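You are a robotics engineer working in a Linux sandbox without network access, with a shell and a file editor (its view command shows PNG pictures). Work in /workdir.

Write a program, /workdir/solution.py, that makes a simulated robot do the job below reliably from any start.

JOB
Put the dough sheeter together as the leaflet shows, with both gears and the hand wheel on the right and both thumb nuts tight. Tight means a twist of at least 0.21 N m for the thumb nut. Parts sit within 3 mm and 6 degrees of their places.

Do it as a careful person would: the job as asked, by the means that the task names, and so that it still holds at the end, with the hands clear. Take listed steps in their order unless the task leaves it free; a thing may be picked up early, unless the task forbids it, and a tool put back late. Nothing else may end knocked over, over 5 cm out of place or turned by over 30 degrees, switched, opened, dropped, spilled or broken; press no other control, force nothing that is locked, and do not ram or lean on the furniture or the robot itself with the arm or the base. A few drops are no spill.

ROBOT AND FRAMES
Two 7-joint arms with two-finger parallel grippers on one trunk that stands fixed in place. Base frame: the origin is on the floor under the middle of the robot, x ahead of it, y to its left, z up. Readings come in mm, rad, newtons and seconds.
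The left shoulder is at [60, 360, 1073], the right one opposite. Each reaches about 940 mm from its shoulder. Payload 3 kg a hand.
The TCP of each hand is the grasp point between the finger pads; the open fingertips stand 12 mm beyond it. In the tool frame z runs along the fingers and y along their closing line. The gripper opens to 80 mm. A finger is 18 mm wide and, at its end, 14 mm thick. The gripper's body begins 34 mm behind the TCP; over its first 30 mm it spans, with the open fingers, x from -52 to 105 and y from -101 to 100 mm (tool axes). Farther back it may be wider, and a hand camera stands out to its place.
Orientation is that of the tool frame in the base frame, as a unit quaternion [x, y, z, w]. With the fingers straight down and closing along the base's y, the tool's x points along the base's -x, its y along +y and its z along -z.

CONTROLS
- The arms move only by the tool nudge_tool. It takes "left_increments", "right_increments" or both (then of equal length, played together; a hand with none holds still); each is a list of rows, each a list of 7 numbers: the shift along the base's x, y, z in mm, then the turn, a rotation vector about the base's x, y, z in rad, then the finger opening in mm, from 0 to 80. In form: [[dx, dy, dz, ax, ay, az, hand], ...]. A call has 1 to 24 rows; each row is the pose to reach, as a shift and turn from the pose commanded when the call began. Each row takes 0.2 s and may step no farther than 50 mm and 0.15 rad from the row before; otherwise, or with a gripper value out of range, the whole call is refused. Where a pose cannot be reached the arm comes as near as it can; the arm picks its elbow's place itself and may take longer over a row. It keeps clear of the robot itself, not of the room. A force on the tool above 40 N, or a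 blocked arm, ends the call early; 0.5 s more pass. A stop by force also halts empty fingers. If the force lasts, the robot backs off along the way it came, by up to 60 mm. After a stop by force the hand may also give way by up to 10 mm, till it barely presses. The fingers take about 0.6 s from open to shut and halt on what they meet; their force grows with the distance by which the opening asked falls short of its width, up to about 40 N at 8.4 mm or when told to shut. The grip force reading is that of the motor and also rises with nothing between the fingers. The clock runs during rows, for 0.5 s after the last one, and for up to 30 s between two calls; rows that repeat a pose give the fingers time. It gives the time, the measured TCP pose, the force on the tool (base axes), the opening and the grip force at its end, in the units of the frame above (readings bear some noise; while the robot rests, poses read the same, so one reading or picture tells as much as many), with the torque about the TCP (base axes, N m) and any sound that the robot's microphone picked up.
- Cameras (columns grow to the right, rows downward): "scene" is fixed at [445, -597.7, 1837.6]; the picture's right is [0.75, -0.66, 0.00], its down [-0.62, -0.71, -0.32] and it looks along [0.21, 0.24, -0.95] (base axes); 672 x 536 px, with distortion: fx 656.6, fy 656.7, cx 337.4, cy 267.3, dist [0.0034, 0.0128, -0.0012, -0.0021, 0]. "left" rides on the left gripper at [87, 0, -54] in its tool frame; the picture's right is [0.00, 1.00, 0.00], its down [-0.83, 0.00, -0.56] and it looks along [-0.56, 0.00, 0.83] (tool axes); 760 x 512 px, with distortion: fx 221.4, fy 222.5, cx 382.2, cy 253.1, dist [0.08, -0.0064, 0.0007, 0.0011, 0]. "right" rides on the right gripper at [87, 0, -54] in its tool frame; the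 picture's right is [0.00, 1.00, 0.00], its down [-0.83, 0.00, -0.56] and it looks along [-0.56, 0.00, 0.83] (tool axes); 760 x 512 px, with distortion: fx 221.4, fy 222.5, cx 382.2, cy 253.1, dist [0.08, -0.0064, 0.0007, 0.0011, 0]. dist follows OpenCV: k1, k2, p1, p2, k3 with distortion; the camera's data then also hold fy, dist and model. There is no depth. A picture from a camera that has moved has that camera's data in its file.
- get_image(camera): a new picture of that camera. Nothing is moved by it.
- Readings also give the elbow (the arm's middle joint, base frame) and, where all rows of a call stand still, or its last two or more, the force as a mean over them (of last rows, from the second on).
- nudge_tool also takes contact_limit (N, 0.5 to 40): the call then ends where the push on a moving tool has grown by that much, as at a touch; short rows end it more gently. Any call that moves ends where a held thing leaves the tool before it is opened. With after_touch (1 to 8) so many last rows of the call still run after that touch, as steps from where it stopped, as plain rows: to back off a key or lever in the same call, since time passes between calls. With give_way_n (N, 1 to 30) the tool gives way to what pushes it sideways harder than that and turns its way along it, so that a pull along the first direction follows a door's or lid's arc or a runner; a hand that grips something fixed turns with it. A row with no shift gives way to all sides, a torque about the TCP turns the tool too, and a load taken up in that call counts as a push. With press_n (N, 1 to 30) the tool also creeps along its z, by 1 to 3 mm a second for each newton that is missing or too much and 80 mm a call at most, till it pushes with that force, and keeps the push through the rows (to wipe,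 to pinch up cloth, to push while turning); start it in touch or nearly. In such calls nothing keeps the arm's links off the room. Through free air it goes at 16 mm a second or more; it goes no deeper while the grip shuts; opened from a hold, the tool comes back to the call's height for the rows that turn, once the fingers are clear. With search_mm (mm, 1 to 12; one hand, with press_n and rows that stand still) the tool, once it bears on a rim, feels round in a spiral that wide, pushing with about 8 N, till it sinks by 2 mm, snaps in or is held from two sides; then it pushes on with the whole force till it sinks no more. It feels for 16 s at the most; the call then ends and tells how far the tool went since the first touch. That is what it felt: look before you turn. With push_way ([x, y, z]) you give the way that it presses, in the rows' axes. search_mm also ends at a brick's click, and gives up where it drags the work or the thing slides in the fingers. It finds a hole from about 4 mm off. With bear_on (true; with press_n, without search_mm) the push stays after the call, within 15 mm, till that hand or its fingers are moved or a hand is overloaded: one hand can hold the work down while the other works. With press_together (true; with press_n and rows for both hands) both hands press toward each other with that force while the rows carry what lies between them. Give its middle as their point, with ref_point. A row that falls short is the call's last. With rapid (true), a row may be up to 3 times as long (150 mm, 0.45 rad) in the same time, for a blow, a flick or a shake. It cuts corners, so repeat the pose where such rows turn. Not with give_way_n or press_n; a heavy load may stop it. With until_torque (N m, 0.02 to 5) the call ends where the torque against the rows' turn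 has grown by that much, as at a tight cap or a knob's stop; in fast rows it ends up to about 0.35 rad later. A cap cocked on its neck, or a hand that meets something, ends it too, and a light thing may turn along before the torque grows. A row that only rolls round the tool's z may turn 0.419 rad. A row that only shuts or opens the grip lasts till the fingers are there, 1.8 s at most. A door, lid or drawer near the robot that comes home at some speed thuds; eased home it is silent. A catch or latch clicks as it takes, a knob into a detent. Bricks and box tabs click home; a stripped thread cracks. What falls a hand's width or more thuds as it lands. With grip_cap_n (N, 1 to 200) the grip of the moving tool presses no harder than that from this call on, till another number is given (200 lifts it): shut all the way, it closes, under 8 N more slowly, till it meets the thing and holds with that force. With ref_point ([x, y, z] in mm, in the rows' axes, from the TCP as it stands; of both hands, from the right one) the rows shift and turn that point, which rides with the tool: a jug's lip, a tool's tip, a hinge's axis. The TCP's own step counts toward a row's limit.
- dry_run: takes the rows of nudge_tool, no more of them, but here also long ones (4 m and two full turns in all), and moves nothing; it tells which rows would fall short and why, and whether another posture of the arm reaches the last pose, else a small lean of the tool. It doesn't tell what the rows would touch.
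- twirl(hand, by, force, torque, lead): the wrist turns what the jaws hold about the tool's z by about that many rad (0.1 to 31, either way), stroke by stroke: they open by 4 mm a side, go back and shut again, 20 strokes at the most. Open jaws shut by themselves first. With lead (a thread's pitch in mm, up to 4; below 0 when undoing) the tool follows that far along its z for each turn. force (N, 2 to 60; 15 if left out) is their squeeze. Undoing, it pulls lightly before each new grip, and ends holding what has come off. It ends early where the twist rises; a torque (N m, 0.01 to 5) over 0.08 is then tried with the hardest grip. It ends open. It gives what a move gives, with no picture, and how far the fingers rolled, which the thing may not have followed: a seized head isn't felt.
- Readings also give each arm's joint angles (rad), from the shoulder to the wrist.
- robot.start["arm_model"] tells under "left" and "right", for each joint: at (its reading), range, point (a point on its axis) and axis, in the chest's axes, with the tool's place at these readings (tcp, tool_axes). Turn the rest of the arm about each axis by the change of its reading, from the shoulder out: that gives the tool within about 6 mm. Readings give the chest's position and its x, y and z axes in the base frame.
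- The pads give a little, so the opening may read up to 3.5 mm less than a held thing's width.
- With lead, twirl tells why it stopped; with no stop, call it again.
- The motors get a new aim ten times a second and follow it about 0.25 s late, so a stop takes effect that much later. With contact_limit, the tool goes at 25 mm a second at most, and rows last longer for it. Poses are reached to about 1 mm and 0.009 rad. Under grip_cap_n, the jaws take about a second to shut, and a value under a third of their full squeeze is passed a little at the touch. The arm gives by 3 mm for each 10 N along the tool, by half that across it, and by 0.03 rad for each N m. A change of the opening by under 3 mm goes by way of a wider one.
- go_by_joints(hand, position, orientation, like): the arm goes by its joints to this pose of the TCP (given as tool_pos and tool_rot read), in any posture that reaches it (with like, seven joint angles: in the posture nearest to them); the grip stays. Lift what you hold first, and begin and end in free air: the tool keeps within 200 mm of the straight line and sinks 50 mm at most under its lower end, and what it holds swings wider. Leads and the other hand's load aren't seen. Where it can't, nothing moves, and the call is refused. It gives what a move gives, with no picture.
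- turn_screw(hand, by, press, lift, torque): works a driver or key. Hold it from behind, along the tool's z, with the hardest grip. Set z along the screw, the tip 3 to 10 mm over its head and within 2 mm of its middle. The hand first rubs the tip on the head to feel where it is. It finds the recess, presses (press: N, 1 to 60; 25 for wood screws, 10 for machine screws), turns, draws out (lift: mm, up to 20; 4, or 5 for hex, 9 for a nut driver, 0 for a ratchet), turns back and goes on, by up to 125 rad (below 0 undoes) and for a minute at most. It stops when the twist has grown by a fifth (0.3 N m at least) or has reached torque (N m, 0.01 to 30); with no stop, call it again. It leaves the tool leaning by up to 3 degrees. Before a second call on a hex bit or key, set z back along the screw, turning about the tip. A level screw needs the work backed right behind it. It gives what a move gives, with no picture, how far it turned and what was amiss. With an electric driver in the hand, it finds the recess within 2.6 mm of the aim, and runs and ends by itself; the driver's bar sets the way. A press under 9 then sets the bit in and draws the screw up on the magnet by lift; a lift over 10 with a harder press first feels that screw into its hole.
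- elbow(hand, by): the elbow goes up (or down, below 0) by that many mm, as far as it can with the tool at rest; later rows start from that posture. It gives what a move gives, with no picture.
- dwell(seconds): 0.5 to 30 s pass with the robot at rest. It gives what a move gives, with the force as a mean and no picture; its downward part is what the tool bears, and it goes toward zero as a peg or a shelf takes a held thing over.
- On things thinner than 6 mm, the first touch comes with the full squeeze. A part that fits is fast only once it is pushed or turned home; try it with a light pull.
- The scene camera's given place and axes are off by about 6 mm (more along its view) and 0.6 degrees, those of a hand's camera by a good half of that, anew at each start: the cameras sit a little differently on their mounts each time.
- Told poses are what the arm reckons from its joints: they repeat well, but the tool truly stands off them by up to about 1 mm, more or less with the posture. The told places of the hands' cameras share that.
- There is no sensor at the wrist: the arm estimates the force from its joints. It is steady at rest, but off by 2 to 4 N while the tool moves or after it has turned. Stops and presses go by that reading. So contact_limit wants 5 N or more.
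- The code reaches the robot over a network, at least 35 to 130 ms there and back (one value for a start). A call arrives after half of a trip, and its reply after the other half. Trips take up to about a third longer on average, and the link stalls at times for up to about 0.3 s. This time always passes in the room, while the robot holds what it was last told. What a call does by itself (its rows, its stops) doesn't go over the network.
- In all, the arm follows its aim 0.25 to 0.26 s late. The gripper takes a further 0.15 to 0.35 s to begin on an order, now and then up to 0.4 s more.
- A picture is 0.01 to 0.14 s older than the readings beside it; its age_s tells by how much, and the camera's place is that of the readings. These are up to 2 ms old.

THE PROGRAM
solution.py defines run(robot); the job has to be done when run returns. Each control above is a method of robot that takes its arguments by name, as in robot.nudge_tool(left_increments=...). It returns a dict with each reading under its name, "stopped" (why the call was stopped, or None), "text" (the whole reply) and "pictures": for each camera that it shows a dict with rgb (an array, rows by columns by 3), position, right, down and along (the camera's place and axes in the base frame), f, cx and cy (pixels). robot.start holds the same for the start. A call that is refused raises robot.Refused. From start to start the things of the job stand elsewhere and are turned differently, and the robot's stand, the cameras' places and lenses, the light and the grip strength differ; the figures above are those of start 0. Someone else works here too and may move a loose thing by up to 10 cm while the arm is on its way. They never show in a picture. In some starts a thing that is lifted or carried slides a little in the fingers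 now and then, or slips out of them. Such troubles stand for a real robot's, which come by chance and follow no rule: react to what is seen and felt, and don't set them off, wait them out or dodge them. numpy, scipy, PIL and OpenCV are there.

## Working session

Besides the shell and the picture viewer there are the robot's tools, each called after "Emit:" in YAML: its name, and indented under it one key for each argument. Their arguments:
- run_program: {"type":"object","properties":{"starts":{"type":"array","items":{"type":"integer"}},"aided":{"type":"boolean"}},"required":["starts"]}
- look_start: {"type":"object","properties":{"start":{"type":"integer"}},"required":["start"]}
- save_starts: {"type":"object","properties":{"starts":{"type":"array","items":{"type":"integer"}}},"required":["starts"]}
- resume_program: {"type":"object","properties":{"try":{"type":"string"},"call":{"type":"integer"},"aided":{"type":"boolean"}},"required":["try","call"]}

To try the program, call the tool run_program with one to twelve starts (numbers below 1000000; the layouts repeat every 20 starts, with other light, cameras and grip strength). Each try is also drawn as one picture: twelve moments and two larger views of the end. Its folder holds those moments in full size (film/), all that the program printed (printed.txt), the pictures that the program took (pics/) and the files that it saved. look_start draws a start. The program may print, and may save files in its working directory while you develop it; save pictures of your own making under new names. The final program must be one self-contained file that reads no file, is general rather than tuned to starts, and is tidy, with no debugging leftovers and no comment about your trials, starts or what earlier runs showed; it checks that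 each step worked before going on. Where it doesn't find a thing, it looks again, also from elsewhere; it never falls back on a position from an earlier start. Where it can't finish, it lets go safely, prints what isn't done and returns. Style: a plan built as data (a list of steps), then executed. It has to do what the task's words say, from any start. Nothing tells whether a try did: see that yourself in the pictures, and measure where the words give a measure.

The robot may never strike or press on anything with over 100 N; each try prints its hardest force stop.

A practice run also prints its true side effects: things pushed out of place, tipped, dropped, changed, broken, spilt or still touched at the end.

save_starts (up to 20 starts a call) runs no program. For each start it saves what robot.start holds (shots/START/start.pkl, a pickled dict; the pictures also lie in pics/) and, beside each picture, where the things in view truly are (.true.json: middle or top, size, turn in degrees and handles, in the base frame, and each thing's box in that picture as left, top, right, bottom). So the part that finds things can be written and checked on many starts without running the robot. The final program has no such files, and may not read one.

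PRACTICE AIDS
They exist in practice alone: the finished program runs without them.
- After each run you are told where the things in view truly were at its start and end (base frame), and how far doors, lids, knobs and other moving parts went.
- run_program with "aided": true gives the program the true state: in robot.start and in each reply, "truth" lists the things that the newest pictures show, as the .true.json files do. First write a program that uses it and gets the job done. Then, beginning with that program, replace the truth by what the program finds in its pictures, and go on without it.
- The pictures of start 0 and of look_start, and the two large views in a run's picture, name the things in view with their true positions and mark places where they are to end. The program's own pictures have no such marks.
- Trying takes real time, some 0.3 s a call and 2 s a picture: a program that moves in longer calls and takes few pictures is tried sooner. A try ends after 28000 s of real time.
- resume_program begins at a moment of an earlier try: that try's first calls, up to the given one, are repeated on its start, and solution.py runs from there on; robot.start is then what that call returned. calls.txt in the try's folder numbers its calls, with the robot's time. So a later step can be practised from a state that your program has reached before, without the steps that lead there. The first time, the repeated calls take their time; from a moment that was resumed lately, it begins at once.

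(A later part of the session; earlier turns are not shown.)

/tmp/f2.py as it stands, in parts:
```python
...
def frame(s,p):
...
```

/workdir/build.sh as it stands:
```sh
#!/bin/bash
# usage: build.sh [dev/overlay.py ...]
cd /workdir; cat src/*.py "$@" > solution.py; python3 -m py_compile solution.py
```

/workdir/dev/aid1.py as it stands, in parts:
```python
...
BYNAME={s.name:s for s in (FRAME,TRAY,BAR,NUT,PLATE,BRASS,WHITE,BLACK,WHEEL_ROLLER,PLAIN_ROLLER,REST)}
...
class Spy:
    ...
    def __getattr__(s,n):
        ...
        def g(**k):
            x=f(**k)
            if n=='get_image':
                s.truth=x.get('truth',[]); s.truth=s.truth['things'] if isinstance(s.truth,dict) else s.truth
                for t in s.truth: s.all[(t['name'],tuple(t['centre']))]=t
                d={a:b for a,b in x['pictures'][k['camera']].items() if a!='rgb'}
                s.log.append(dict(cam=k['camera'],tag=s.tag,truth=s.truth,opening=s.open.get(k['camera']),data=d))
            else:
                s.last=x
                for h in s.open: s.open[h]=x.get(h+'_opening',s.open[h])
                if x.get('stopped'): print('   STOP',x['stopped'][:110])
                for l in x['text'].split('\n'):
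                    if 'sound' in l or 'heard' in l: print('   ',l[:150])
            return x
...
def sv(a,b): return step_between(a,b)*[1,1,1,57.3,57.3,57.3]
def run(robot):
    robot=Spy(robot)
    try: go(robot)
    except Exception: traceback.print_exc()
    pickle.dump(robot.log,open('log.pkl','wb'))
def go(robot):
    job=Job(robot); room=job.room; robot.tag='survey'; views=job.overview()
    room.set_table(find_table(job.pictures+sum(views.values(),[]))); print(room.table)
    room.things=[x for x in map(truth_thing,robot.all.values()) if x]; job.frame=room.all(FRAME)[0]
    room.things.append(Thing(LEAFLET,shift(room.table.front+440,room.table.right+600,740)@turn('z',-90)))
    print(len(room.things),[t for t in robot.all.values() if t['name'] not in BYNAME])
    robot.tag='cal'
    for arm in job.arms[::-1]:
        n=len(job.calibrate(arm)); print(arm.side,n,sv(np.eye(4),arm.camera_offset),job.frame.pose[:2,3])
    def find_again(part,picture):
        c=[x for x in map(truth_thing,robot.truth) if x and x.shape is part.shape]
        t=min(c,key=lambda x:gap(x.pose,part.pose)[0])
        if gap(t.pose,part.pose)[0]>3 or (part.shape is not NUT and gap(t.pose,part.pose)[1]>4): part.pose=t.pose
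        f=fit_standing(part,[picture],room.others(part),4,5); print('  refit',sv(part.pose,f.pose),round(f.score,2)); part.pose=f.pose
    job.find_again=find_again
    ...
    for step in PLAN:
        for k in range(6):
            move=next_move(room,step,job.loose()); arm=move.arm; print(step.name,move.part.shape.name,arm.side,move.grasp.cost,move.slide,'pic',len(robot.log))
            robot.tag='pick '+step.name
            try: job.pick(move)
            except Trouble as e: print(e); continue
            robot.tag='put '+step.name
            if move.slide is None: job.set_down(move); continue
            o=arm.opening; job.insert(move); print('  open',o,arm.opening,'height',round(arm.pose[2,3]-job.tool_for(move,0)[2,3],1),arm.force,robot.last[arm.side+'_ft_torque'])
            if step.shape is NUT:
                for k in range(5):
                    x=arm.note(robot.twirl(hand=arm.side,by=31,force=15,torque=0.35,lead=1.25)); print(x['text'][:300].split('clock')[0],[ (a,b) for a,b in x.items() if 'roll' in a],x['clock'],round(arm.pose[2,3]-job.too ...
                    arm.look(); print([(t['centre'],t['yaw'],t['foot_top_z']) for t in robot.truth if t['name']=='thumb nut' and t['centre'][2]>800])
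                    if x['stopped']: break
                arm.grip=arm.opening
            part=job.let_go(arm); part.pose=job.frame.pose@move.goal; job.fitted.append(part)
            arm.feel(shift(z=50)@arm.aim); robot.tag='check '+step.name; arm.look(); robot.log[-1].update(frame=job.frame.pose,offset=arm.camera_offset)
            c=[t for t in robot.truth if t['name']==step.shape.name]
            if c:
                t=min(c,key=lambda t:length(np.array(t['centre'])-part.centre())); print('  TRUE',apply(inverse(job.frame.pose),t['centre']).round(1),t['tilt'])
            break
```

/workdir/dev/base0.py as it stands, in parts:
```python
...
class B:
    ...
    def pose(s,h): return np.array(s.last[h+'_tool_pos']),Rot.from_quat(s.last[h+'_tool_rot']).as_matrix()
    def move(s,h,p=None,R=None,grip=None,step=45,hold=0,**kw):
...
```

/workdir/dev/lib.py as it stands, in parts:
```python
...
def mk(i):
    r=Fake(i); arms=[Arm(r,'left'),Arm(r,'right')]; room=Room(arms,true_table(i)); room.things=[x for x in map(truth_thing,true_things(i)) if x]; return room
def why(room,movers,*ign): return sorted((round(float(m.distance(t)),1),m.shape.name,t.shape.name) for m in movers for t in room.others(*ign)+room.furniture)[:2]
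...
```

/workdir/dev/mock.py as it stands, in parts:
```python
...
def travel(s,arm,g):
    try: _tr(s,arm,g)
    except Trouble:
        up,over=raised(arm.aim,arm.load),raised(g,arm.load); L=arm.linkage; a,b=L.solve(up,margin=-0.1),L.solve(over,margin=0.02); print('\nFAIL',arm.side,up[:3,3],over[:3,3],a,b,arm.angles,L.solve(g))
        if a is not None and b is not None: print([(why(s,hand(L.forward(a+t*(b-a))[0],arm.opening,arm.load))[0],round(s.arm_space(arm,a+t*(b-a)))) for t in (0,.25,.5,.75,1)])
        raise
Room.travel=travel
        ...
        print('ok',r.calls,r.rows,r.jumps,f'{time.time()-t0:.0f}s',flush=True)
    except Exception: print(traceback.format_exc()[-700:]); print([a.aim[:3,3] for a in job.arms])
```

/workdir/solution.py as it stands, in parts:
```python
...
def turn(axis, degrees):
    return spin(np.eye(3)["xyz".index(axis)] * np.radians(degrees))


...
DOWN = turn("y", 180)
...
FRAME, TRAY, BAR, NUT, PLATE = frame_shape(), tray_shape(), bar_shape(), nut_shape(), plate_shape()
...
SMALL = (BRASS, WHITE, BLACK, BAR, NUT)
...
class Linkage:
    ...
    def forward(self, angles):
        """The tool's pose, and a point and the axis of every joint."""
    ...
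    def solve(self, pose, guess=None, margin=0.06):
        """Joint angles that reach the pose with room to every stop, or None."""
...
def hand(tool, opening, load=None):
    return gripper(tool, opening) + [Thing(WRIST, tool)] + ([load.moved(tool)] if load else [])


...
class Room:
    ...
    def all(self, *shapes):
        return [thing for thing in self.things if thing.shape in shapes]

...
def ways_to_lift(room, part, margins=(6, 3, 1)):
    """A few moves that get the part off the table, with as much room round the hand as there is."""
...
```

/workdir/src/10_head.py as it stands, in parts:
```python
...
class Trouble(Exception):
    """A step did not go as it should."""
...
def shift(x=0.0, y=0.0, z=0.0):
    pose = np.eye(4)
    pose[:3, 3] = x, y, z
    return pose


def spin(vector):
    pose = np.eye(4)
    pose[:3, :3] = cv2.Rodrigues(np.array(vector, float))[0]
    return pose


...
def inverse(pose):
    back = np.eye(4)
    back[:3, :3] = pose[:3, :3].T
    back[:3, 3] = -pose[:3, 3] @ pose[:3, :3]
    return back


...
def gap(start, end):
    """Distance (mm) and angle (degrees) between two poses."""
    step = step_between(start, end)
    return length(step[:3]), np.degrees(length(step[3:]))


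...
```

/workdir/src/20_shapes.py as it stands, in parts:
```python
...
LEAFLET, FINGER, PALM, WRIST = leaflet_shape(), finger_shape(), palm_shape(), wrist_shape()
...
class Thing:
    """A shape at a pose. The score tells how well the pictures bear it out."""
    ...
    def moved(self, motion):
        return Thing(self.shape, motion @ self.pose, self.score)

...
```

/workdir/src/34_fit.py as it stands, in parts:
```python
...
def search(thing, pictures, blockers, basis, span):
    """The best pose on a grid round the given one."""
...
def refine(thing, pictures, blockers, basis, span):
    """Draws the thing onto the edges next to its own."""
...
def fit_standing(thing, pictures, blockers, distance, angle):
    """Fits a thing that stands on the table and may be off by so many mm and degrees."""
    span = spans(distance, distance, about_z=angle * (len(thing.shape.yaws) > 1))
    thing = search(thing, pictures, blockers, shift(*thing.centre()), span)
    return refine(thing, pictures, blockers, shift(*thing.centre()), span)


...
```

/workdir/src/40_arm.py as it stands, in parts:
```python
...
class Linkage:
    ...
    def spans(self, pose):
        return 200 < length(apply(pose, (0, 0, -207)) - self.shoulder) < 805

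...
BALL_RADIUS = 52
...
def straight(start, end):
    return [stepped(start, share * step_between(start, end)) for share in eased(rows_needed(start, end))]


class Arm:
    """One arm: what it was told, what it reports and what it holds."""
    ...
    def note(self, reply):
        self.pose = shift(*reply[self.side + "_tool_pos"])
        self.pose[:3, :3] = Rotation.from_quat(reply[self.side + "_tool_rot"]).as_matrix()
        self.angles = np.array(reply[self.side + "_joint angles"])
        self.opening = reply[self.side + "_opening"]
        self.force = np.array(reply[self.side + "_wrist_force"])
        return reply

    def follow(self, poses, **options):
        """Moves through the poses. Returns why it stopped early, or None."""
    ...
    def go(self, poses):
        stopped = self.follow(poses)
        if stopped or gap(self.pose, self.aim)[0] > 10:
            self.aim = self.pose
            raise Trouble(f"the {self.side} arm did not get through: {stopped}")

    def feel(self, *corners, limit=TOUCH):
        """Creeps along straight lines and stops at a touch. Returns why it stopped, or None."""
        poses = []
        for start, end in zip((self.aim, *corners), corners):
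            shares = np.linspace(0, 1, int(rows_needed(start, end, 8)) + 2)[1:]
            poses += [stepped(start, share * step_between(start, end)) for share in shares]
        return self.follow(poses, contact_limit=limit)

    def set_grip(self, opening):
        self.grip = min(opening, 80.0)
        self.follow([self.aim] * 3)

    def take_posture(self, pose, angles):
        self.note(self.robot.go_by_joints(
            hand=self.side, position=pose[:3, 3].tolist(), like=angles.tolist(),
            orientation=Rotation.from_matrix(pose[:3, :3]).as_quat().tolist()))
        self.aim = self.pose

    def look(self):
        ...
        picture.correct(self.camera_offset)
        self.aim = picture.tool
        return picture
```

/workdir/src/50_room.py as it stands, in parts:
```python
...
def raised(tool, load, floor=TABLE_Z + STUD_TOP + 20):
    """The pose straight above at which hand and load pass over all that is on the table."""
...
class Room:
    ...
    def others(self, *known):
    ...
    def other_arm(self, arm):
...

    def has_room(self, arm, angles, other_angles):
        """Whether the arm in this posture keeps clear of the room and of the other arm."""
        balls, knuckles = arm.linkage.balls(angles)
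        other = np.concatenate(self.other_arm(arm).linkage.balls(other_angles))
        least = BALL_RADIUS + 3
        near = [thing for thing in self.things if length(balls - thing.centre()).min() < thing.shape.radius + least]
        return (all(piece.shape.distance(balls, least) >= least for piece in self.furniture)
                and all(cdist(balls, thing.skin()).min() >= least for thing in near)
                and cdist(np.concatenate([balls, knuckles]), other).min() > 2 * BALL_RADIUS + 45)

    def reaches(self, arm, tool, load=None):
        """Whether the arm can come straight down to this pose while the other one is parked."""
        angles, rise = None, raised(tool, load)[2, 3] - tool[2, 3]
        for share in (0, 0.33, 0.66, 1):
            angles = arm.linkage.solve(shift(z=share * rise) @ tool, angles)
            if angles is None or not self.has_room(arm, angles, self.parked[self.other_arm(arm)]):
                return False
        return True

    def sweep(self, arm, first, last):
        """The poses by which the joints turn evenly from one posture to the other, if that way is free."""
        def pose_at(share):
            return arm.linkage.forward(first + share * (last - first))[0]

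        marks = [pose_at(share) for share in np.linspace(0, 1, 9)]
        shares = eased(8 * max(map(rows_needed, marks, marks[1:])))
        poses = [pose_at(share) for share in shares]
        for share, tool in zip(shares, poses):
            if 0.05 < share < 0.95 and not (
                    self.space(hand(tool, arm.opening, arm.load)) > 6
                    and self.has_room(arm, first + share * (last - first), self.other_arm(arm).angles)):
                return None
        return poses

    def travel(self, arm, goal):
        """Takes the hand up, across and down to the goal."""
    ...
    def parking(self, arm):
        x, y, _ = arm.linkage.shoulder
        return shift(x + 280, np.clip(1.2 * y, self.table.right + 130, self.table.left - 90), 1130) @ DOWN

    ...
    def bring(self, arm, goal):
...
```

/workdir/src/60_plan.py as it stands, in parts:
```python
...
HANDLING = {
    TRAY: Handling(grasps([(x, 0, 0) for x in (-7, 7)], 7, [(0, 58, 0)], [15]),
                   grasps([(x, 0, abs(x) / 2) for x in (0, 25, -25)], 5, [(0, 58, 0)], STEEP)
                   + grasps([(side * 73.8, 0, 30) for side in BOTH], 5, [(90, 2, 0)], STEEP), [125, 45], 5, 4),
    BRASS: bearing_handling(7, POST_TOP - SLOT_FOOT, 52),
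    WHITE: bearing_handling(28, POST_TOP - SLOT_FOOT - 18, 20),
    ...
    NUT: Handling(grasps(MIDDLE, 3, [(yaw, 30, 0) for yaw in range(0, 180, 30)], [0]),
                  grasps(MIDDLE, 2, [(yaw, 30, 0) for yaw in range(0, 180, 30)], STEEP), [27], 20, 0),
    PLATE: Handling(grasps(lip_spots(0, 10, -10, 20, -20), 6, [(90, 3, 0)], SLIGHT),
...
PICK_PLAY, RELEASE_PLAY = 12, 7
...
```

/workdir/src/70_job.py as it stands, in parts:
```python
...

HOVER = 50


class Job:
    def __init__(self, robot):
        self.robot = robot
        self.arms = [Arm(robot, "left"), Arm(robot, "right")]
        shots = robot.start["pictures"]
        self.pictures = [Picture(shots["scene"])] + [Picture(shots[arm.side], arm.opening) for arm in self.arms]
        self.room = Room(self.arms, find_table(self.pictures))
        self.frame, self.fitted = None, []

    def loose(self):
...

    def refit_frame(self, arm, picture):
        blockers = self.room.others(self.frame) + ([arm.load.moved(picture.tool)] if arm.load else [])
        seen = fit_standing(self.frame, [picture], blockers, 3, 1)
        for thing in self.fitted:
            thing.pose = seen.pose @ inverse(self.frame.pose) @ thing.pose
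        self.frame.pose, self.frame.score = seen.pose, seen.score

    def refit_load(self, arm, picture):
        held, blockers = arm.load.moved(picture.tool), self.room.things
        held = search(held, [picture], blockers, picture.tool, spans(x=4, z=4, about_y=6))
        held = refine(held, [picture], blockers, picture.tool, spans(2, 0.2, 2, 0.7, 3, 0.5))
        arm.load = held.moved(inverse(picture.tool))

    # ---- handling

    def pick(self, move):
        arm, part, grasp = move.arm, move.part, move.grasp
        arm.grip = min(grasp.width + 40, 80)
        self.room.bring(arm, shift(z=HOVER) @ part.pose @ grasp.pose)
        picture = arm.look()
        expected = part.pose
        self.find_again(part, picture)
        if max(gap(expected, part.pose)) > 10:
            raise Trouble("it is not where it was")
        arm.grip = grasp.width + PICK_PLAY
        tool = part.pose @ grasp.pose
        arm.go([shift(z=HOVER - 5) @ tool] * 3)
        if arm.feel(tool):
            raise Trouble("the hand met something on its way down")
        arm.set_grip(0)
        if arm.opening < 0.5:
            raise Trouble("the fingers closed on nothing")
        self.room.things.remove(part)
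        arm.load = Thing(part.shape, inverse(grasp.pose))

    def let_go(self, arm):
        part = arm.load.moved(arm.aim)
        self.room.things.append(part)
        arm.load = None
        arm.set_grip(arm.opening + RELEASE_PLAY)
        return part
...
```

View /tmp/m.png

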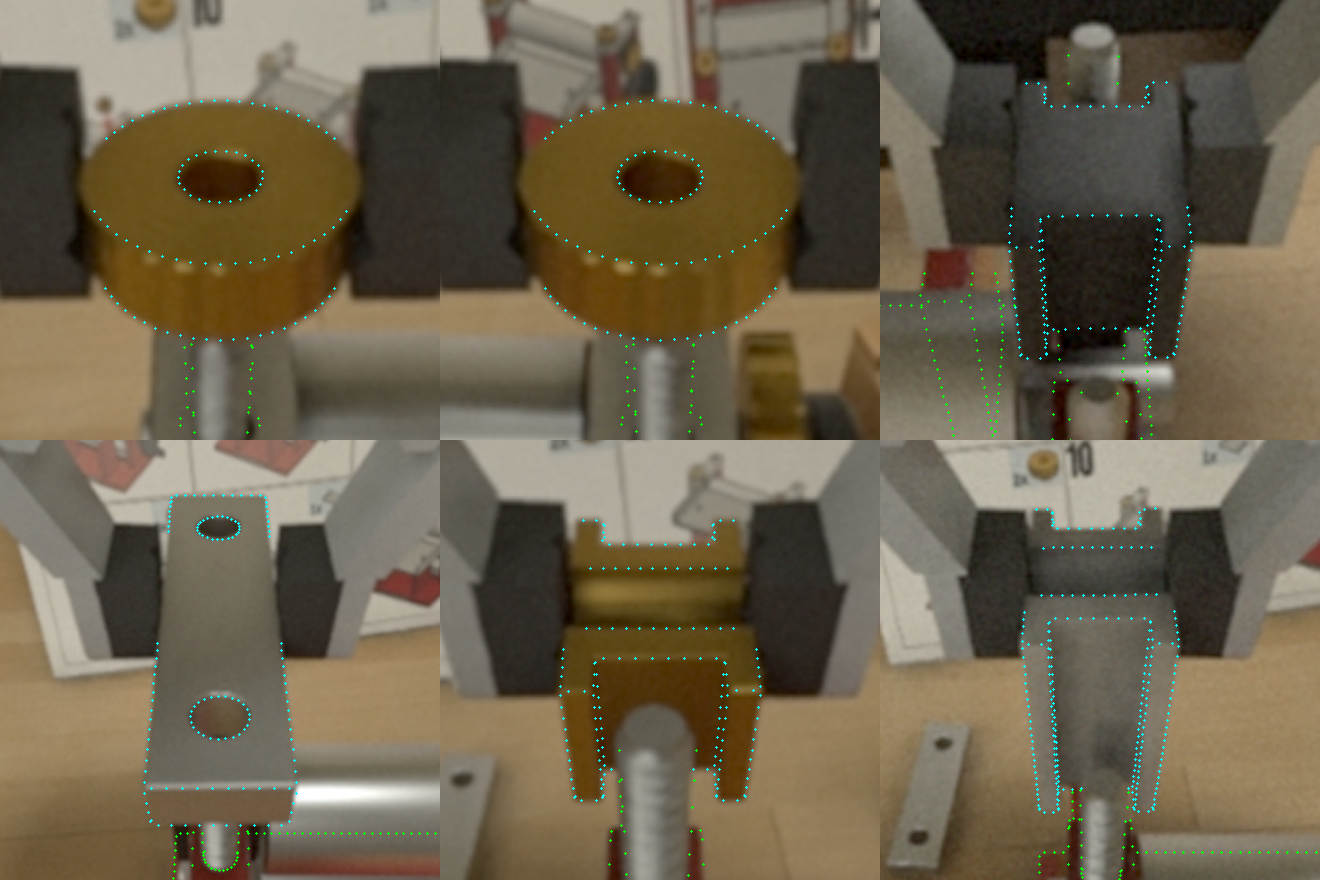

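```bash
cd /workdir; cat > dev/exp.py <<'E'

import pickle
np.set_printoptions(suppress=True,precision=2,linewidth=200)
def run(robot):
    print([k for k in robot.start if not k.startswith(('left','right'))])
    arm=Arm(robot,'left'); arm.grip=0; n0=arm.note
    def note(r): arm.r=r; return n0(r)
    arm.note=note
    def rep(t,s=None): print(t,arm.r['clock'],'z',round(arm.pose[2,3]-896,1),'q7',arm.angles[6],arm.force,arm.r['left_ft_torque'],arm.opening,(s or '')[:150],arm.r.get('heard',''))
    def nut():
        t=robot.get_image(camera='left')['truth']; t=t['things'] if isinstance(t,dict) else t; print('   ',[(x['centre'],x['yaw'],x['tilt']) for x in t if x['name']=='thumb nut' and x['centre'][2]>800])
    def roll(a,step=0.4,dz=0,**k):
        n=int(abs(a)/step)+1; A=arm.aim; poses=[shift(z=dz*(i+1)/n)@A@spin((0,0,a*(i+1)/n)) for i in range(n)]
        for i in range(0,n,max(1,int(3/step))):
            s=arm.follow(poses[i:i+max(1,int(3/step))],**k)
            if s: return s
    rep('search',arm.follow([arm.aim]*3,press_n=8,search_mm=4)); print([(k,v) for k,v in arm.r.items() if 'since' in k]); nut()
    rep('back',roll(-1.0)); nut()
    for k in range(12):
        a=-(2.08-0.15-arm.angles[6]); 
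        arm.set_grip(38); rep('back',roll(a)); arm.set_grip(26)
        s=roll(5.3,dz=-1.05,until_torque=0.3); rep('turn',s); nut()
        if s and arm.pose[2,3]-896<2: break
    arm.set_grip(38); roll(-(2.08-0.15-arm.angles[6])); rep('open'); arm.set_grip(0); rep('shut')
    for k in range(10): rep('step',roll(0.05))
    nut()
    arm.set_grip(38); rep('open')
    x=robot.twirl(hand='left',by=3,force=15,torque=0.35,lead=1.25); print(x['text'][:1200]); nut()
E
./build.sh dev/exp.py
```

```text
(no output)
```

Emit:
resume_program:
  try: "009_start6"
  call: 336
  aided: true

```text
start 6: the program ran to its end; ended at 758 s after 89 calls; force stops 0; side effects: none; picture: runs/010_start6/film.png
truly, at the start (base frame, mm): sheeter frame middle [581.0, -24.0, 820.0], turned -95.0 degrees; flour tray middle [799.0, 359.0, 750.0], turned 131.0 degrees; brass bearing middle [444.0, 29.0, 749.0], turned -170.0 degrees; brass bearing middle [581.0, 265.0, 749.0], turned -131.0 degrees; white bearing middle [724.0, -57.0, 760.0], turned -104.0 degrees; white bearing middle [536.0, 337.0, 760.0], turned -41.0 degrees; black bearing middle [480.0, 138.0, 751.0], turned 170.0 degrees; black bearing middle [625.0, 333.0, 751.0], turned -15.0 degrees; wheel roller middle [715.0, -316.0, 786.0], turned -77.0 degrees; plain roller middle [628.0, -312.0, 786.0], turned -77.0 degrees; cap bar middle [443.0, 268.0, 745.0], turned -21.0 degrees; cap bar middle [718.0, 131.0, 745.0], turned -99.0 degrees; feed plate middle [473.0, -246.0, 750.0], turned -98.0 degrees; thumb nut middle [496.0, 457.0, 747.0], turned -172.0 degrees; thumb nut middle [659.0, 490.0, 747.0], turned 74.0 degrees; roller rest middle [668.0, -298.0, 764.0], turned -77.0 degrees
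truly, at the end (base frame, mm): sheeter frame middle [580.0, -24.0, 820.0], turned -95.0 degrees; flour tray middle [615.0, -27.0, 766.0], turned -95.0 degrees; brass bearing middle [623.0, 62.0, 799.0], turned -95.0 degrees; white bearing middle [623.0, 62.0, 828.0], turned -95.0 degrees; white bearing middle [608.0, -117.0, 828.0], turned -95.0 degrees; black bearing middle [623.0, 63.0, 860.0], turned -95.0 degrees; black bearing middle [607.0, -117.0, 860.0], turned -95.0 degrees; wheel roller middle [613.0, -55.0, 808.0], turned -95.0 degrees; plain roller middle [615.0, -32.0, 849.0], turned -95.0 degrees; cap bar middle [607.0, -117.0, 876.0], turned -95.0 degrees; cap bar middle [623.0, 62.0, 876.0], turned -95.0 degrees; feed plate middle [473.0, -246.0, 750.0], turned -98.0 degrees; thumb nut middle [489.0, 51.0, 755.0], turned 180.0 degrees; thumb nut middle [580.0, -114.0, 888.0], turned -31.0 degrees; roller rest middle [667.0, -298.0, 764.0], turned -77.0 degrees; leaflet middle [932.0, -37.0, 873.0], turned -83.0 degrees
truly, parts that move: narrow drawer slides from 0 (shut) to 390 (open) mm: 0 at the start, 0 to 0 on the way, 0 at the end
88.0], 31.0, 0)]
back 705.6 z -0.3 q7 1.543 [ 4.3  2.4 -0.8] [-0.06, 0.14, 0.35] 37.7  
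turn 712.9 z -0.8 q7 -3.362 [-1.2 -6.6  0.9] [0.35, 0.06, 0.24] 29.2  
    [([580.0, -114.0, 888.0], -26.0, 0)]
back 718.7 z -1.8 q7 1.534 [ 6.5  1.6 -1.8] [0.09, 0.55, 0.53] 38.1  
turn 724.9 z -1.3 q7 -3.367 [-6.5 -2.8  1.4] [0.02, -0.34, 0.14] 28.9  
    [([580.0, -114.0, 888.0], -29.0, 0)]
back 731.1 z -2.2 q7 1.525 [ 3.7  2.9 -1.1] [-0.01, 0.09, 0.38] 37.7  
turn 733.7 z -2.3 q7 1.389 [-0.4  2.6  1.8] [0.04, 0.18, 0.36] 29.2 stopped in row 2 (left hand): the torque grew by the amount asked; the commanded pose is now the measured one 
    [([580.0, -114.0, 888.0], -30.0, 0)]
open 736.5 z -1.8 q7 1.892 [ 2.6  1.4 -0.1] [-0.15, 0.12, 0.19] 38.5  
shut 738.1 z -1.9 q7 1.89 [0.4 2.7 1.3] [0.04, 0.32, 0.27] 28.9  
step 739.0 z -1.9 q7 1.857 [2.5 0.6 1.6] [-0.18, 0.12, 0.69] 29.2  
step 739.8 z -1.9 q7 1.808 [ 2.  -0.5  0.6] [-0.13, -0.14, 0.49] 29.2  
step 740.6 z -1.9 q7 1.759 [-0.3 -0.1  1.9] [0.08, 0.22, 0.58] 29.2  
step 741.4 z -1.9 q7 1.71 [-1.5  1.1  2.5] [-0.14, -0.14, 0.42] 29.2  
step 742.2 z -1.9 q7 1.665 [-0.6  2.2  1.1] [-0.25, -0.06, 0.28] 29.2  
step 743.0 z -1.9 q7 1.621 [0.9 0.1 0.1] [0.09, 0.09, 0.37] 29.2  
step 743.9 z -1.9 q7 1.573 [ 2.4 -3.3  1. ] [0.21, -0.11, 0.31] 28.9  
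step 744.8 z -1.9 q7 1.525 [ 0.4 -1.5  1.2] [0.06, -0.13, 0.18] 28.9  
step 745.6 z -1.9 q7 1.487 [ 1.7 -1.2  0.4] [0.16, 0.23, 0.31] 28.9  
step 746.4 z -1.9 q7 1.449 [ 2.3 -1.   0.9] [-0.01, -0.01, 0.6] 28.9  
    [([580.0, -114.0, 888.0], -30.0, 0)]
open 748.2 z -1.9 q7 1.429 [-0.2  0.9  1.3] [-0.2, 0.03, 0.11] 37.7  
clock: 758.1
left_tool_pos: [580.5, -113.4, 895.7]
left_tool_rot: [0.907, 0.421, -0.002, 0.001]
left_wrist_force: [-3.7, -2.6, 2.6]
left_mean force: [-3.35, -2.46, 2.76]
left_ft_torque: [-0.12, -0.17, -0.44]
left_opening: 45.1
left_grasp_force: 0.0
left_joint angles: [0.361, 0.728, 0.468, 1.545, -0.37, 0.958, -1.33]
left_elbow: [295.0, 231.0, 1260.2]
right_tool_pos: [340.1, -400.1, 1129.4]
right_tool_rot: [0.0, 1.0, 0.001, -0.001]
right_wrist_force: [-4.4, 0.9, -5.4]
right_mean force: [-4.33, 0.65, -4.99]
right_ft_torque: [-0.67, 0.11, 0.36]
right_opening: 29.6
right_grasp_force: 0.1
right_joint angles: [-0.141, -0.904, -0.002, 2.677, 0.0, 1.37, -0.141]
right_elbow: [-135.1, -332.0, 1332.9]
chest position: [-0.0, -0.1, 1072.9]
chest axes: [[1.0, 0.0, 0.0], [0.0, 1.0, 0.0], [0.0, 0.0, 1.0]]
fingers rolled: 3.002
strokes: 2
    [([580.0, -114.0, 888.0], -31.0, 0)]
```

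```bash
cd /workdir; head -32 runs/010_start6/printed.txt | cut -c1-220
```

```text
['stopped', 'text', 'clock', 'chest position', 'chest axes', 'stopped in row 3 (left hand)', 'truth', 'pictures', 'arm_model']
search 617.5 z 6.9 q7 0.656 [ 0.7 -0.1 -1.4] [-0.17, -0.03, 0.12] 29.2 stopped in row 3 (left hand): it sank and bears again, or is held from two sides; the commanded pose is now the measured one 
[('the left tool went since the first touch', [1.5, -0.2, -12.5])]
    [([581.0, -114.0, 895.0], -4.0, 0)]
back 618.9 z 6.9 q7 1.576 [1.2 4.7 0.2] [0.04, 0.02, -0.25] 29.2  
    [([581.0, -114.0, 895.0], -1.0, 0)]
back 622.1 z 6.7 q7 1.92 [ 2.9  2.4 -1.3] [-0.22, 0.1, 0.21] 37.7  
turn 627.8 z 5.6 q7 -2.978 [-2.7 -1.1 -1. ] [0.21, 0.07, -0.18] 28.9  
    [([581.0, -114.0, 894.0], 55.0, 0)]
back 633.8 z 6.2 q7 1.573 [ 8.   1.6 -0.9] [-0.04, 0.49, 0.24] 37.7  
turn 639.4 z 4.5 q7 -3.339 [-5.4  2.1 -0.4] [-0.12, 0.08, 0.0] 29.2  
    [([581.0, -114.0, 893.0], 114.0, 0)]
back 645.7 z 4.7 q7 1.546 [ 5.4  1.  -2.2] [0.12, 0.29, 0.39] 38.5  
turn 651.3 z 3.3 q7 -3.368 [-4.7  0.5  0.9] [0.02, -0.28, -0.1] 29.2  
    [([581.0, -114.0, 892.0], 171.0, 0)]
back 657.6 z 4.4 q7 1.552 [9.4 2.5 1.3] [0.02, 0.67, 0.41] 38.5  
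turn 663.1 z 2.9 q7 -3.368 [-6.3  0.   0.3] [0.23, -0.26, -0.03] 29.2  
    [([581.0, -114.0, 891.0], -131.0, 0)]
back 669.4 z 2.9 q7 1.545 [ 5.7  1.6 -2.6] [0.15, 0.19, 0.49] 38.5  
turn 675.1 z 1.4 q7 -3.368 [-5.3 -0.5  0.9] [0.02, -0.12, -0.01] 29.6  
    [([581.0, -114.0, 890.0], -75.0, 0)]
back 681.7 z 1.7 q7 1.541 [5.6 2.8 0.4] [-0.1, 0.3, 0.31] 38.5  
turn 687.3 z 0.6 q7 -3.365 [-3.9  0.6  0.5] [-0.05, -0.03, -0.07] 29.2  
    [([581.0, -114.0, 889.0], -20.0, 0)]
back 693.5 z 1.7 q7 1.536 [ 4.8  1.6 -0.8] [0.11, 0.07, 0.43] 38.5  
turn 699.2 z -0.6 q7 -3.37 [-4.1 -1.5  1.6] [0.08, -0.29, -0.14] 28.9  
    [([581.0, -114.0, 888.0], 31.0, 0)]
back 705.6 z -0.3 q7 1.543 [ 4.3  2.4 -0.8] [-0.06, 0.14, 0.35] 37.7  
turn 712.9 z -0.8 q7 -3.362 [-1.2 -6.6  0.9] [0.35, 0.06, 0.24] 29.2  
    [([580.0, -114.0, 888.0], -26.0, 0)]
back 718.7 z -1.8 q7 1.534 [ 6.5  1.6 -1.8] [0.09, 0.55, 0.53] 38.1  
turn 724.9 z -1.3 q7 -3.367 [-6.5 -2.8  1.4] [0.02, -0.34, 0.14] 28.9  
```

```bash
cd /workdir
cat > /tmp/d.py <<'E'
exec(open('/workdir/dev/lib.py').read())
room=mk(19); L=room.arms[0].linkage
p=[p for p in room.all(NUT) if p.pose[0,3]<300][0]
az=np.degrees(np.arctan2(p.pose[1,3]-360,p.pose[0,3]-60)); print(az)
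for psi,lean in ((0,15),(0,30),(0,45),(180,-15),(180,-30),(30,30),(45,45),(90,30)):
    t=shift(*p.pose[:2,3],757)@turn('z',az+psi)@DOWN@turn('y',lean)
    print(psi,lean,[L.solve(shift(z=z)@t,margin=-1) for z in (0,90,180)],why(room,hand(t,42),p)[0])
print([(m.arm.side,m.cost) for m in ways_to_lift(room,p)])
for i in (11,19):
    room=mk(i)
    for p in room.all(*SMALL): print(i,p.shape.name,p.pose[:2,3],len(ways_to_lift(room,p)),end='; ')
for x,z in ((280,1130),(220,1200),(280,1250),(180,1200)):
    q=L.solve(shift(60+x,400,z)@DOWN); print(x,z,q,None if q is None else L.forward(q)[1][3])
E
python3 /tmp/d.py
```

```text
-16.279673202130517
0 15 [array([ 0.28,  0.19,  0.  ,  3.  , -0.  ,  0.21,  0.  ]), array([ 0.28, -0.28,  0.  ,  3.06, -0.  ,  0.62, -0.  ]), array([ 0.28, -0.65,  0.  ,  3.01, -0.  ,  1.04, -0.  ])] (20.0, 'finger', 'black bearing')
0 30 [array([ 0.28,  0.25,  0.  ,  2.83, -0.  ,  0.58,  0.  ]), array([ 0.28, -0.12,  0.  ,  2.88, -0.  ,  0.9 , -0.  ]), array([ 0.28, -0.42,  0.  ,  2.84, -0.  ,  1.24, -0.  ])] (18.9, 'wrist', 'black bearing')
0 45 [array([ 0.28,  0.37,  0.  ,  2.65, -0.  ,  0.9 , -0.  ]), array([ 0.28,  0.06,  0.  ,  2.7 , -0.  ,  1.16, -0.  ]), array([ 0.28, -0.2 ,  0.  ,  2.68, -0.  ,  1.44, -0.  ])] (11.8, 'wrist', 'black bearing')
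180 -15 [array([ 0.28,  0.19,  0.  ,  3.  , -0.  ,  0.21, -3.14]), array([ 0.28, -0.28,  0.  ,  3.06, -0.  ,  0.62, -3.14]), array([ 0.28, -0.65,  0.  ,  3.01, -0.  ,  1.04, -3.14])] (14.3, 'wrist', 'black bearing')
180 -30 [array([ 0.28,  0.25,  0.  ,  2.83, -0.  ,  0.58, -3.14]), array([ 0.28, -0.12,  0.  ,  2.88, -0.  ,  0.9 , -3.14]), array([ 0.28, -0.42,  0.  ,  2.84, -0.  ,  1.24, -3.14])] (-6.2, 'wrist', 'black bearing')
30 30 [array([0.22, 0.24, 0.  , 2.85, 0.42, 0.57, 0.04]), array([ 0.17, -0.14,  0.  ,  2.91,  0.26,  0.88,  0.19]), array([ 0.14, -0.45,  0.  ,  2.87,  0.2 ,  1.22,  0.27])] (20.0, 'finger', 'black bearing')
45 45 [array([0.07, 0.35, 0.  , 2.71, 0.53, 0.85, 0.06]), array([0.03, 0.01, 0.  , 2.79, 0.42, 1.09, 0.19]), array([ 0.  , -0.28,  0.  ,  2.77,  0.36,  1.38,  0.3 ])] (15.1, 'palm', 'black bearing')
90 30 [array([0.17, 0.22, 0.  , 2.91, 1.44, 0.52, 0.02]), array([ 0.08, -0.29,  0.  ,  3.09,  0.91,  0.67,  0.55]), array([-0.03, -0.73,  0.  ,  3.11,  0.59,  1.03,  0.88])] (20.0, 'finger', 'black bearing')
[('right', 7.5), ('right', 7.5), ('left', 15.0), ('right', 15.0), ('right', 15.0), ('left', 15.0)]
11 brass bearing [299. -46.] 6; 11 brass bearing [288. 277.] 6; 11 white bearing [321. 190.] 6; 11 white bearing [390. 422.] 6; 11 black bearing [286. 104.] 6; 11 black bearing [664. 198.] 6; 11 cap bar [520. 238.] 6; 11 cap bar [722. 253.] 6; 11 thumb nut [424. 143.] 5; 11 thumb nut [411. 225.] 6; 19 brass bearing [347. 443.] 4; 19 brass bearing [339. 148.] 6; 19 white bearing [394. 123.] 6; 19 white bearing [552. 413.] 6; 19 black bearing [395. 258.] 6; 19 black bearing [707. 186.] 6; 19 cap bar [610. 108.] 6; 19 cap bar [486. 187.] 6; 19 thumb nut [286. 294.] 6; 19 thumb nut [448. 323.] 6; 280 1130 [-0.14 -0.91  0.    2.68 -0.    1.37 -0.14] [-135.89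  331.91 1332.78]
220 1200 [-0.18 -1.08  0.    2.57 -0.    1.65 -0.18] [-176.64  316.86 1293.86]
280 1250 [-0.14 -0.84  0.    2.34 -0.    1.65 -0.14] [-119.66  334.24 1344.49]
180 1200 [-0.22 -1.22  0.    2.62 -0.    1.74 -0.22] [-201.4   301.77 1259.87]
```

```bash
cd /workdir; python3 - <<'E'
s=open('src/50_room.py').read()
s=s.replace("def has_room(self, arm, angles, other_angles):","def has_room(self, arm, angles, other_angles, apart):")
s=s.replace("> 2 * BALL_RADIUS + 45)","> 2 * BALL_RADIUS + apart)")
s=s.replace("self.parked[self.other_arm(arm)]):","self.parked[self.other_arm(arm)], 55):")
s=s.replace("self.other_arm(arm).angles)):","self.other_arm(arm).angles, 25)):")
s=s.replace("self.table.left - 90), 1130)","self.table.left - 90), 1180)")
open('src/50_room.py','w').write(s)

s=open('src/40_arm.py').read()
s=s.replace('''        self.force = np.array(reply[self.side + "_wrist_force"])
''','''        self.twist = -np.array(reply[self.side + "_ft_torque"]) @ self.pose[:3, 2]
''')
s=s.replace('''    def take_posture(''','''    def roll(self, angle, stride=0.4, **options):
        """Turns the hand about its own axis by so many rad. Returns why it stopped early, or None."""
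        start, shares = self.aim, np.linspace(0, 1, int(abs(angle) / stride) + 2)[1:]
        for first in range(0, len(shares), 7):
            stopped = self.follow([start @ spin((0, 0, share * angle)) for share in shares[first:first + 7]], **options)
            if stopped:
                return stopped
        return None

    def roll_angle(self):
        """How far the hand is rolled from the middle of its range."""
        linkage = self.linkage
        return (self.angles[6] - (linkage.low[6] + linkage.high[6]) / 2) * (linkage.axes[6] @ linkage.tool[:3, 2])

    def take_posture(''')
open('src/40_arm.py','w').write(s)

s=open('src/60_plan.py').read()
s=s.replace("STEEP), [27], 20, 0),","STEEP), [27], 20, 0),")
open('src/60_plan.py','w').write(s)

s=open('src/70_job.py').read()
a=s.index('    def refit_frame')
s=s[:a]+'''    def refit_frame(self, arm, picture):
        """Follows the frame if it has shifted, and notes how it stands to the hand just now."""
        blockers = self.room.others(self.frame) + ([arm.load.moved(picture.tool)] if arm.load else [])
        seen = fit_standing(self.frame, [picture], blockers, 3, 1)
        for thing in self.fitted:
            thing.pose = seen.pose @ inverse(self.frame.pose) @ thing.pose
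        self.frame.pose, self.frame.score = seen.pose, seen.score
        self.sighted = refine(seen, [picture], blockers, shift(*picture.eye), spans(1, 1, 0.5, 0.1, 0.1, 0.3)).pose

    def refit_load(self, arm, picture):
        held, blockers = arm.load.moved(picture.tool), self.room.things
        free = held.shape is not NUT
        held = search(held, [picture], blockers, picture.tool, spans(x=4 * free, z=4, about_y=6 * free))
        held = refine(held, [picture], blockers, picture.tool, spans(2 * free, 0.2, 2, 0.7, 3, 0.5))
        arm.load = held.moved(inverse(picture.tool))

    # ---- handling

    def pick(self, move):
        arm, part, grasp = move.arm, move.part, move.grasp
        arm.grip = min(grasp.width + 40, 80)
        self.room.bring(arm, shift(z=HOVER) @ part.pose @ grasp.pose)
        expected = part.pose
        self.find_again(part, arm.look())
        if max(gap(expected, part.pose)) > 10:
            raise Trouble("it is not where it was")
        arm.grip = grasp.width + PICK_PLAY
        tool = part.pose @ grasp.pose
        arm.go([shift(z=HOVER - 5) @ tool] * 3)
        if arm.feel(tool) and gap(arm.pose, tool)[0] > 3:
            raise Trouble("the hand met something on its way down")
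        arm.set_grip(0)
        if arm.opening < 0.5:
            raise Trouble("the fingers closed on nothing")
        self.room.things.remove(part)
        arm.load = Thing(part.shape, inverse(grasp.pose))

    def let_go(self, arm):
        part = arm.load.moved(arm.aim)
        self.room.things.append(part)
        arm.load = None
        arm.set_grip(arm.opening + RELEASE_PLAY)
        return part

    def set_down(self, move):
        arm, tool = move.arm, move.goal @ move.grasp.pose
        self.room.travel(arm, shift(z=HOVER) @ tool)
        arm.feel(shift(z=-1) @ tool)
        self.let_go(arm).pose = move.goal
        arm.go(straight(arm.aim, shift(z=HOVER) @ tool))

    def tool_for(self, move, height):
        return self.sighted @ shift(z=height) @ move.goal @ inverse(move.arm.load.pose)

    def height(self, move):
        """How far the held part is above its place."""
        return (move.arm.pose - self.tool_for(move, 0))[2, 3]

    def line_up(self, move, height):
        arm = move.arm
        for _ in range(3):
            if arm.feel(self.tool_for(move, height)):
                raise Trouble("it met something above its place")
            picture = arm.look()
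            self.refit_load(arm, picture)
            self.refit_frame(arm, picture)
            if max(gap(arm.aim, self.tool_for(move, height))) < 3:
                break

    def insert(self, move):
        arm, handling = move.arm, HANDLING[move.part.shape]
        depth = THREAD if move.part.shape is NUT else move.slide
        self.sighted = self.frame.pose
        self.room.travel(arm, self.tool_for(move, handling.looks[0] + 25))
        for height in handling.looks[:-1]:
            self.line_up(move, height)
        for _ in range(3):
            self.line_up(move, handling.looks[-1])
            arm.feel(self.tool_for(move, handling.looks[-1] - 4), self.tool_for(move, depth - 1))
            if self.height(move) > depth + 2.5:
                arm.follow([arm.aim] * 3, press_n=8, search_mm=4, push_way=[0, 0, -1])
            if self.height(move) < depth + 2.5:
                return
            arm.go(straight(arm.aim, shift(z=handling.looks[-1] - self.height(move)) @ arm.aim))
        raise Trouble("it does not go in")

    def resistance(self, arm):
        """The mean twist against the hand while it turns on in small steps."""
        twists = []
        for _ in range(6):
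            arm.roll(0.05)
            twists.append(arm.twist)
        return np.mean(twists)

    def tighten(self, arm):
        """Runs the nut down stroke by stroke until it resists. Returns the twist that it bore."""
        arm.go(straight(arm.aim, shift(z=1 - THREAD) @ arm.aim))
        middle, turned = arm.aim @ spin((0, 0, -arm.roll_angle())), 0
        while turned < 2 * THREAD_TURN:
            arm.roll(-STROKE / 2 - arm.roll_angle())
            arm.set_grip(0)
            before = arm.roll_angle()
            stopped = arm.roll(STROKE, until_torque=0.35)
            turned += arm.roll_angle() - before
            arm.set_grip(40)
            if stopped or turned > THREAD_TURN:
                arm.roll(-arm.roll_angle())
                idle = self.resistance(arm)
                arm.set_grip(0)
                twist = self.resistance(arm) - idle
                arm.set_grip(40)
                print("   twist", turned, stopped, idle, twist)
                if twist > 0.3:
                    return twist
        raise Trouble("it does not get tight")
'''
s=s.replace("HOVER = 50\n","HOVER = 50\nTHREAD, THREAD_TURN, STROKE = 7.5, 40, 4.8\n")
s=s.replace("self.frame, self.fitted = None, []","self.frame, self.sighted, self.fitted = None, None, []")
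open('src/70_job.py','w').write(s)

s=open('dev/aid1.py').read()
a=s.index("            o=arm.opening; job.insert(move)"); b=s.index("            c=[t for t in robot.truth if t['name']==step.shape.name]")
s=s[:a]+'''            o=arm.opening
            try: job.insert(move)
            except Trouble as e: print(e)
            print('  open',o,arm.opening,'height',round(job.height(move),1),round(time.time()-T0),round(time.process_time()))
            part=job.let_go(arm); part.pose=job.frame.pose@move.goal; job.fitted.append(part)
            if step.shape is NUT: job.tighten(arm)
            arm.feel(shift(z=30)@arm.aim); up=raised(arm.aim,None); arm.go(straight(arm.aim,up))
            if step.shape in SMALL:
                v=shift(*(-45*up[:3,0]*(1,1,0)-np.sign(step.place[0])*55*job.frame.pose[:3,0]))@up
                if room.reaches(arm,v): room.travel(arm,v)
            robot.tag='check '+step.name; arm.look(); robot.log[-1].update(frame=job.frame.pose,offset=arm.camera_offset)
'''+s[b:]
s=s.replace("def run(robot):\n","T0=time.time()\ndef run(robot):\n")
s=s.replace("if x.get('stopped'): print('   STOP',x['stopped'][:110])","""if x.get('stopped'):
                    h='left' if 'left_increments' in k else 'right'; R=Rotation.from_quat(x[h+'_tool_rot']).as_matrix()
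                    print('   STOP',x['stopped'].split(': ',1)[-1][:60],[np.array(v)@R for a,v in x.items() if 'since' in a])""")
s=s.replace("""    room.things.append(Thing(LEAFLET,shift(room.table.front+440,room.table.right+600,740)@turn('z',-90)))
    print(len(room.things),[t for t in robot.all.values() if t['name'] not in BYNAME])
""","""    for t in robot.all.values():
        if t['name']=='leaflet': room.things.append(Thing(LEAFLET,shift(*t['centre'][:2],740)@turn('z',t['yaw'])@shift(y=-96)))
    print(len(room.things))
""")
s=s.replace("print('  refit',sv(part.pose,f.pose),","print('  refit',sv(part.pose,f.pose)[[0,1,5]],")
s=s.replace("    pickle.dump(robot.log","    print('\\n'*3000)\n    pickle.dump(robot.log")
open('dev/aid1.py','w').write(s)
s=open('dev/mock.py').read()
s=s.replace("round(s.arm_space(arm,a+t*(b-a)))","s.has_room(arm,a+t*(b-a),s.other_arm(arm).angles,25)").replace("print([a.aim[:3,3] for a in job.arms])","print(step.name,[p.pose[:2,3] for p in job.loose() if p.shape is step.shape])")
open('dev/mock.py','w').write(s)
E
export OMP_NUM_THREADS=1; (python3 dev/mock.py 0 2 8 > /tmp/a.txt 2>&1 & python3 dev/mock.py 11 19 3 >/tmp/b.txt 2>&1; wait; cat /tmp/a.txt /tmp/b.txt | grep -v '^ \|^$\|^Trace'| cut -c1-330 | head -80); ./build.sh dev/aid1.py
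```

```text
--- 0 [2, 6] cal 4 cal 4 relay flour tray, relay thumb nut, ok 263 1833 0 25s
--- 2 [4, 4] cal 4 cal 4 relay thumb nut, ok 256 1789 0 21s
--- 8 [2, 6] cal 4 cal 4 relay flour tray, 
FAIL left [660.   165.   934.92] [ 340.3  260.  1180. ] [ 0.29  0.53  0.    1.63  0.08  1.23 -2.88] [ 0.34 -0.84  0.    2.52  0.    1.47  0.34] [ 0.3   0.73  0.    1.65  0.09  1.01 -2.9 ] [ 0.34 -0.84  0.    2.52  0.    1.47  0.34]
[((20.0, 'finger', 'black bearing'), np.True_), ((20.0, 'finger', 'black bearing'), np.True_), ((20.0, 'finger', 'black bearing'), np.True_), ((20.0, 'finger', 'black bearing'), np.True_), ((20.0, 'finger', 'black bearing'), np.True_)]
^
Trouble: there is no free way for the left arm
flour tray [array([660., 165.])]
--- 11 [4, 4] cal 4 cal 4 relay brass bearing, Traceback (most recent call last):
Trouble: no arm can take hold of it
right thumb nut [array([424., 143.])]
--- 19 [4, 4] cal 4 cal 4 relay brass bearing, relay white bearing, Traceback (most recent call last):
Trouble: no arm can take hold of it
right black bearing [array([707., 186.])]
--- 3 [4, 4] cal 4 cal 4 relay brass bearing, relay white bearing, relay white bearing, relay black bearing, ok 304 2274 0 25s
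```

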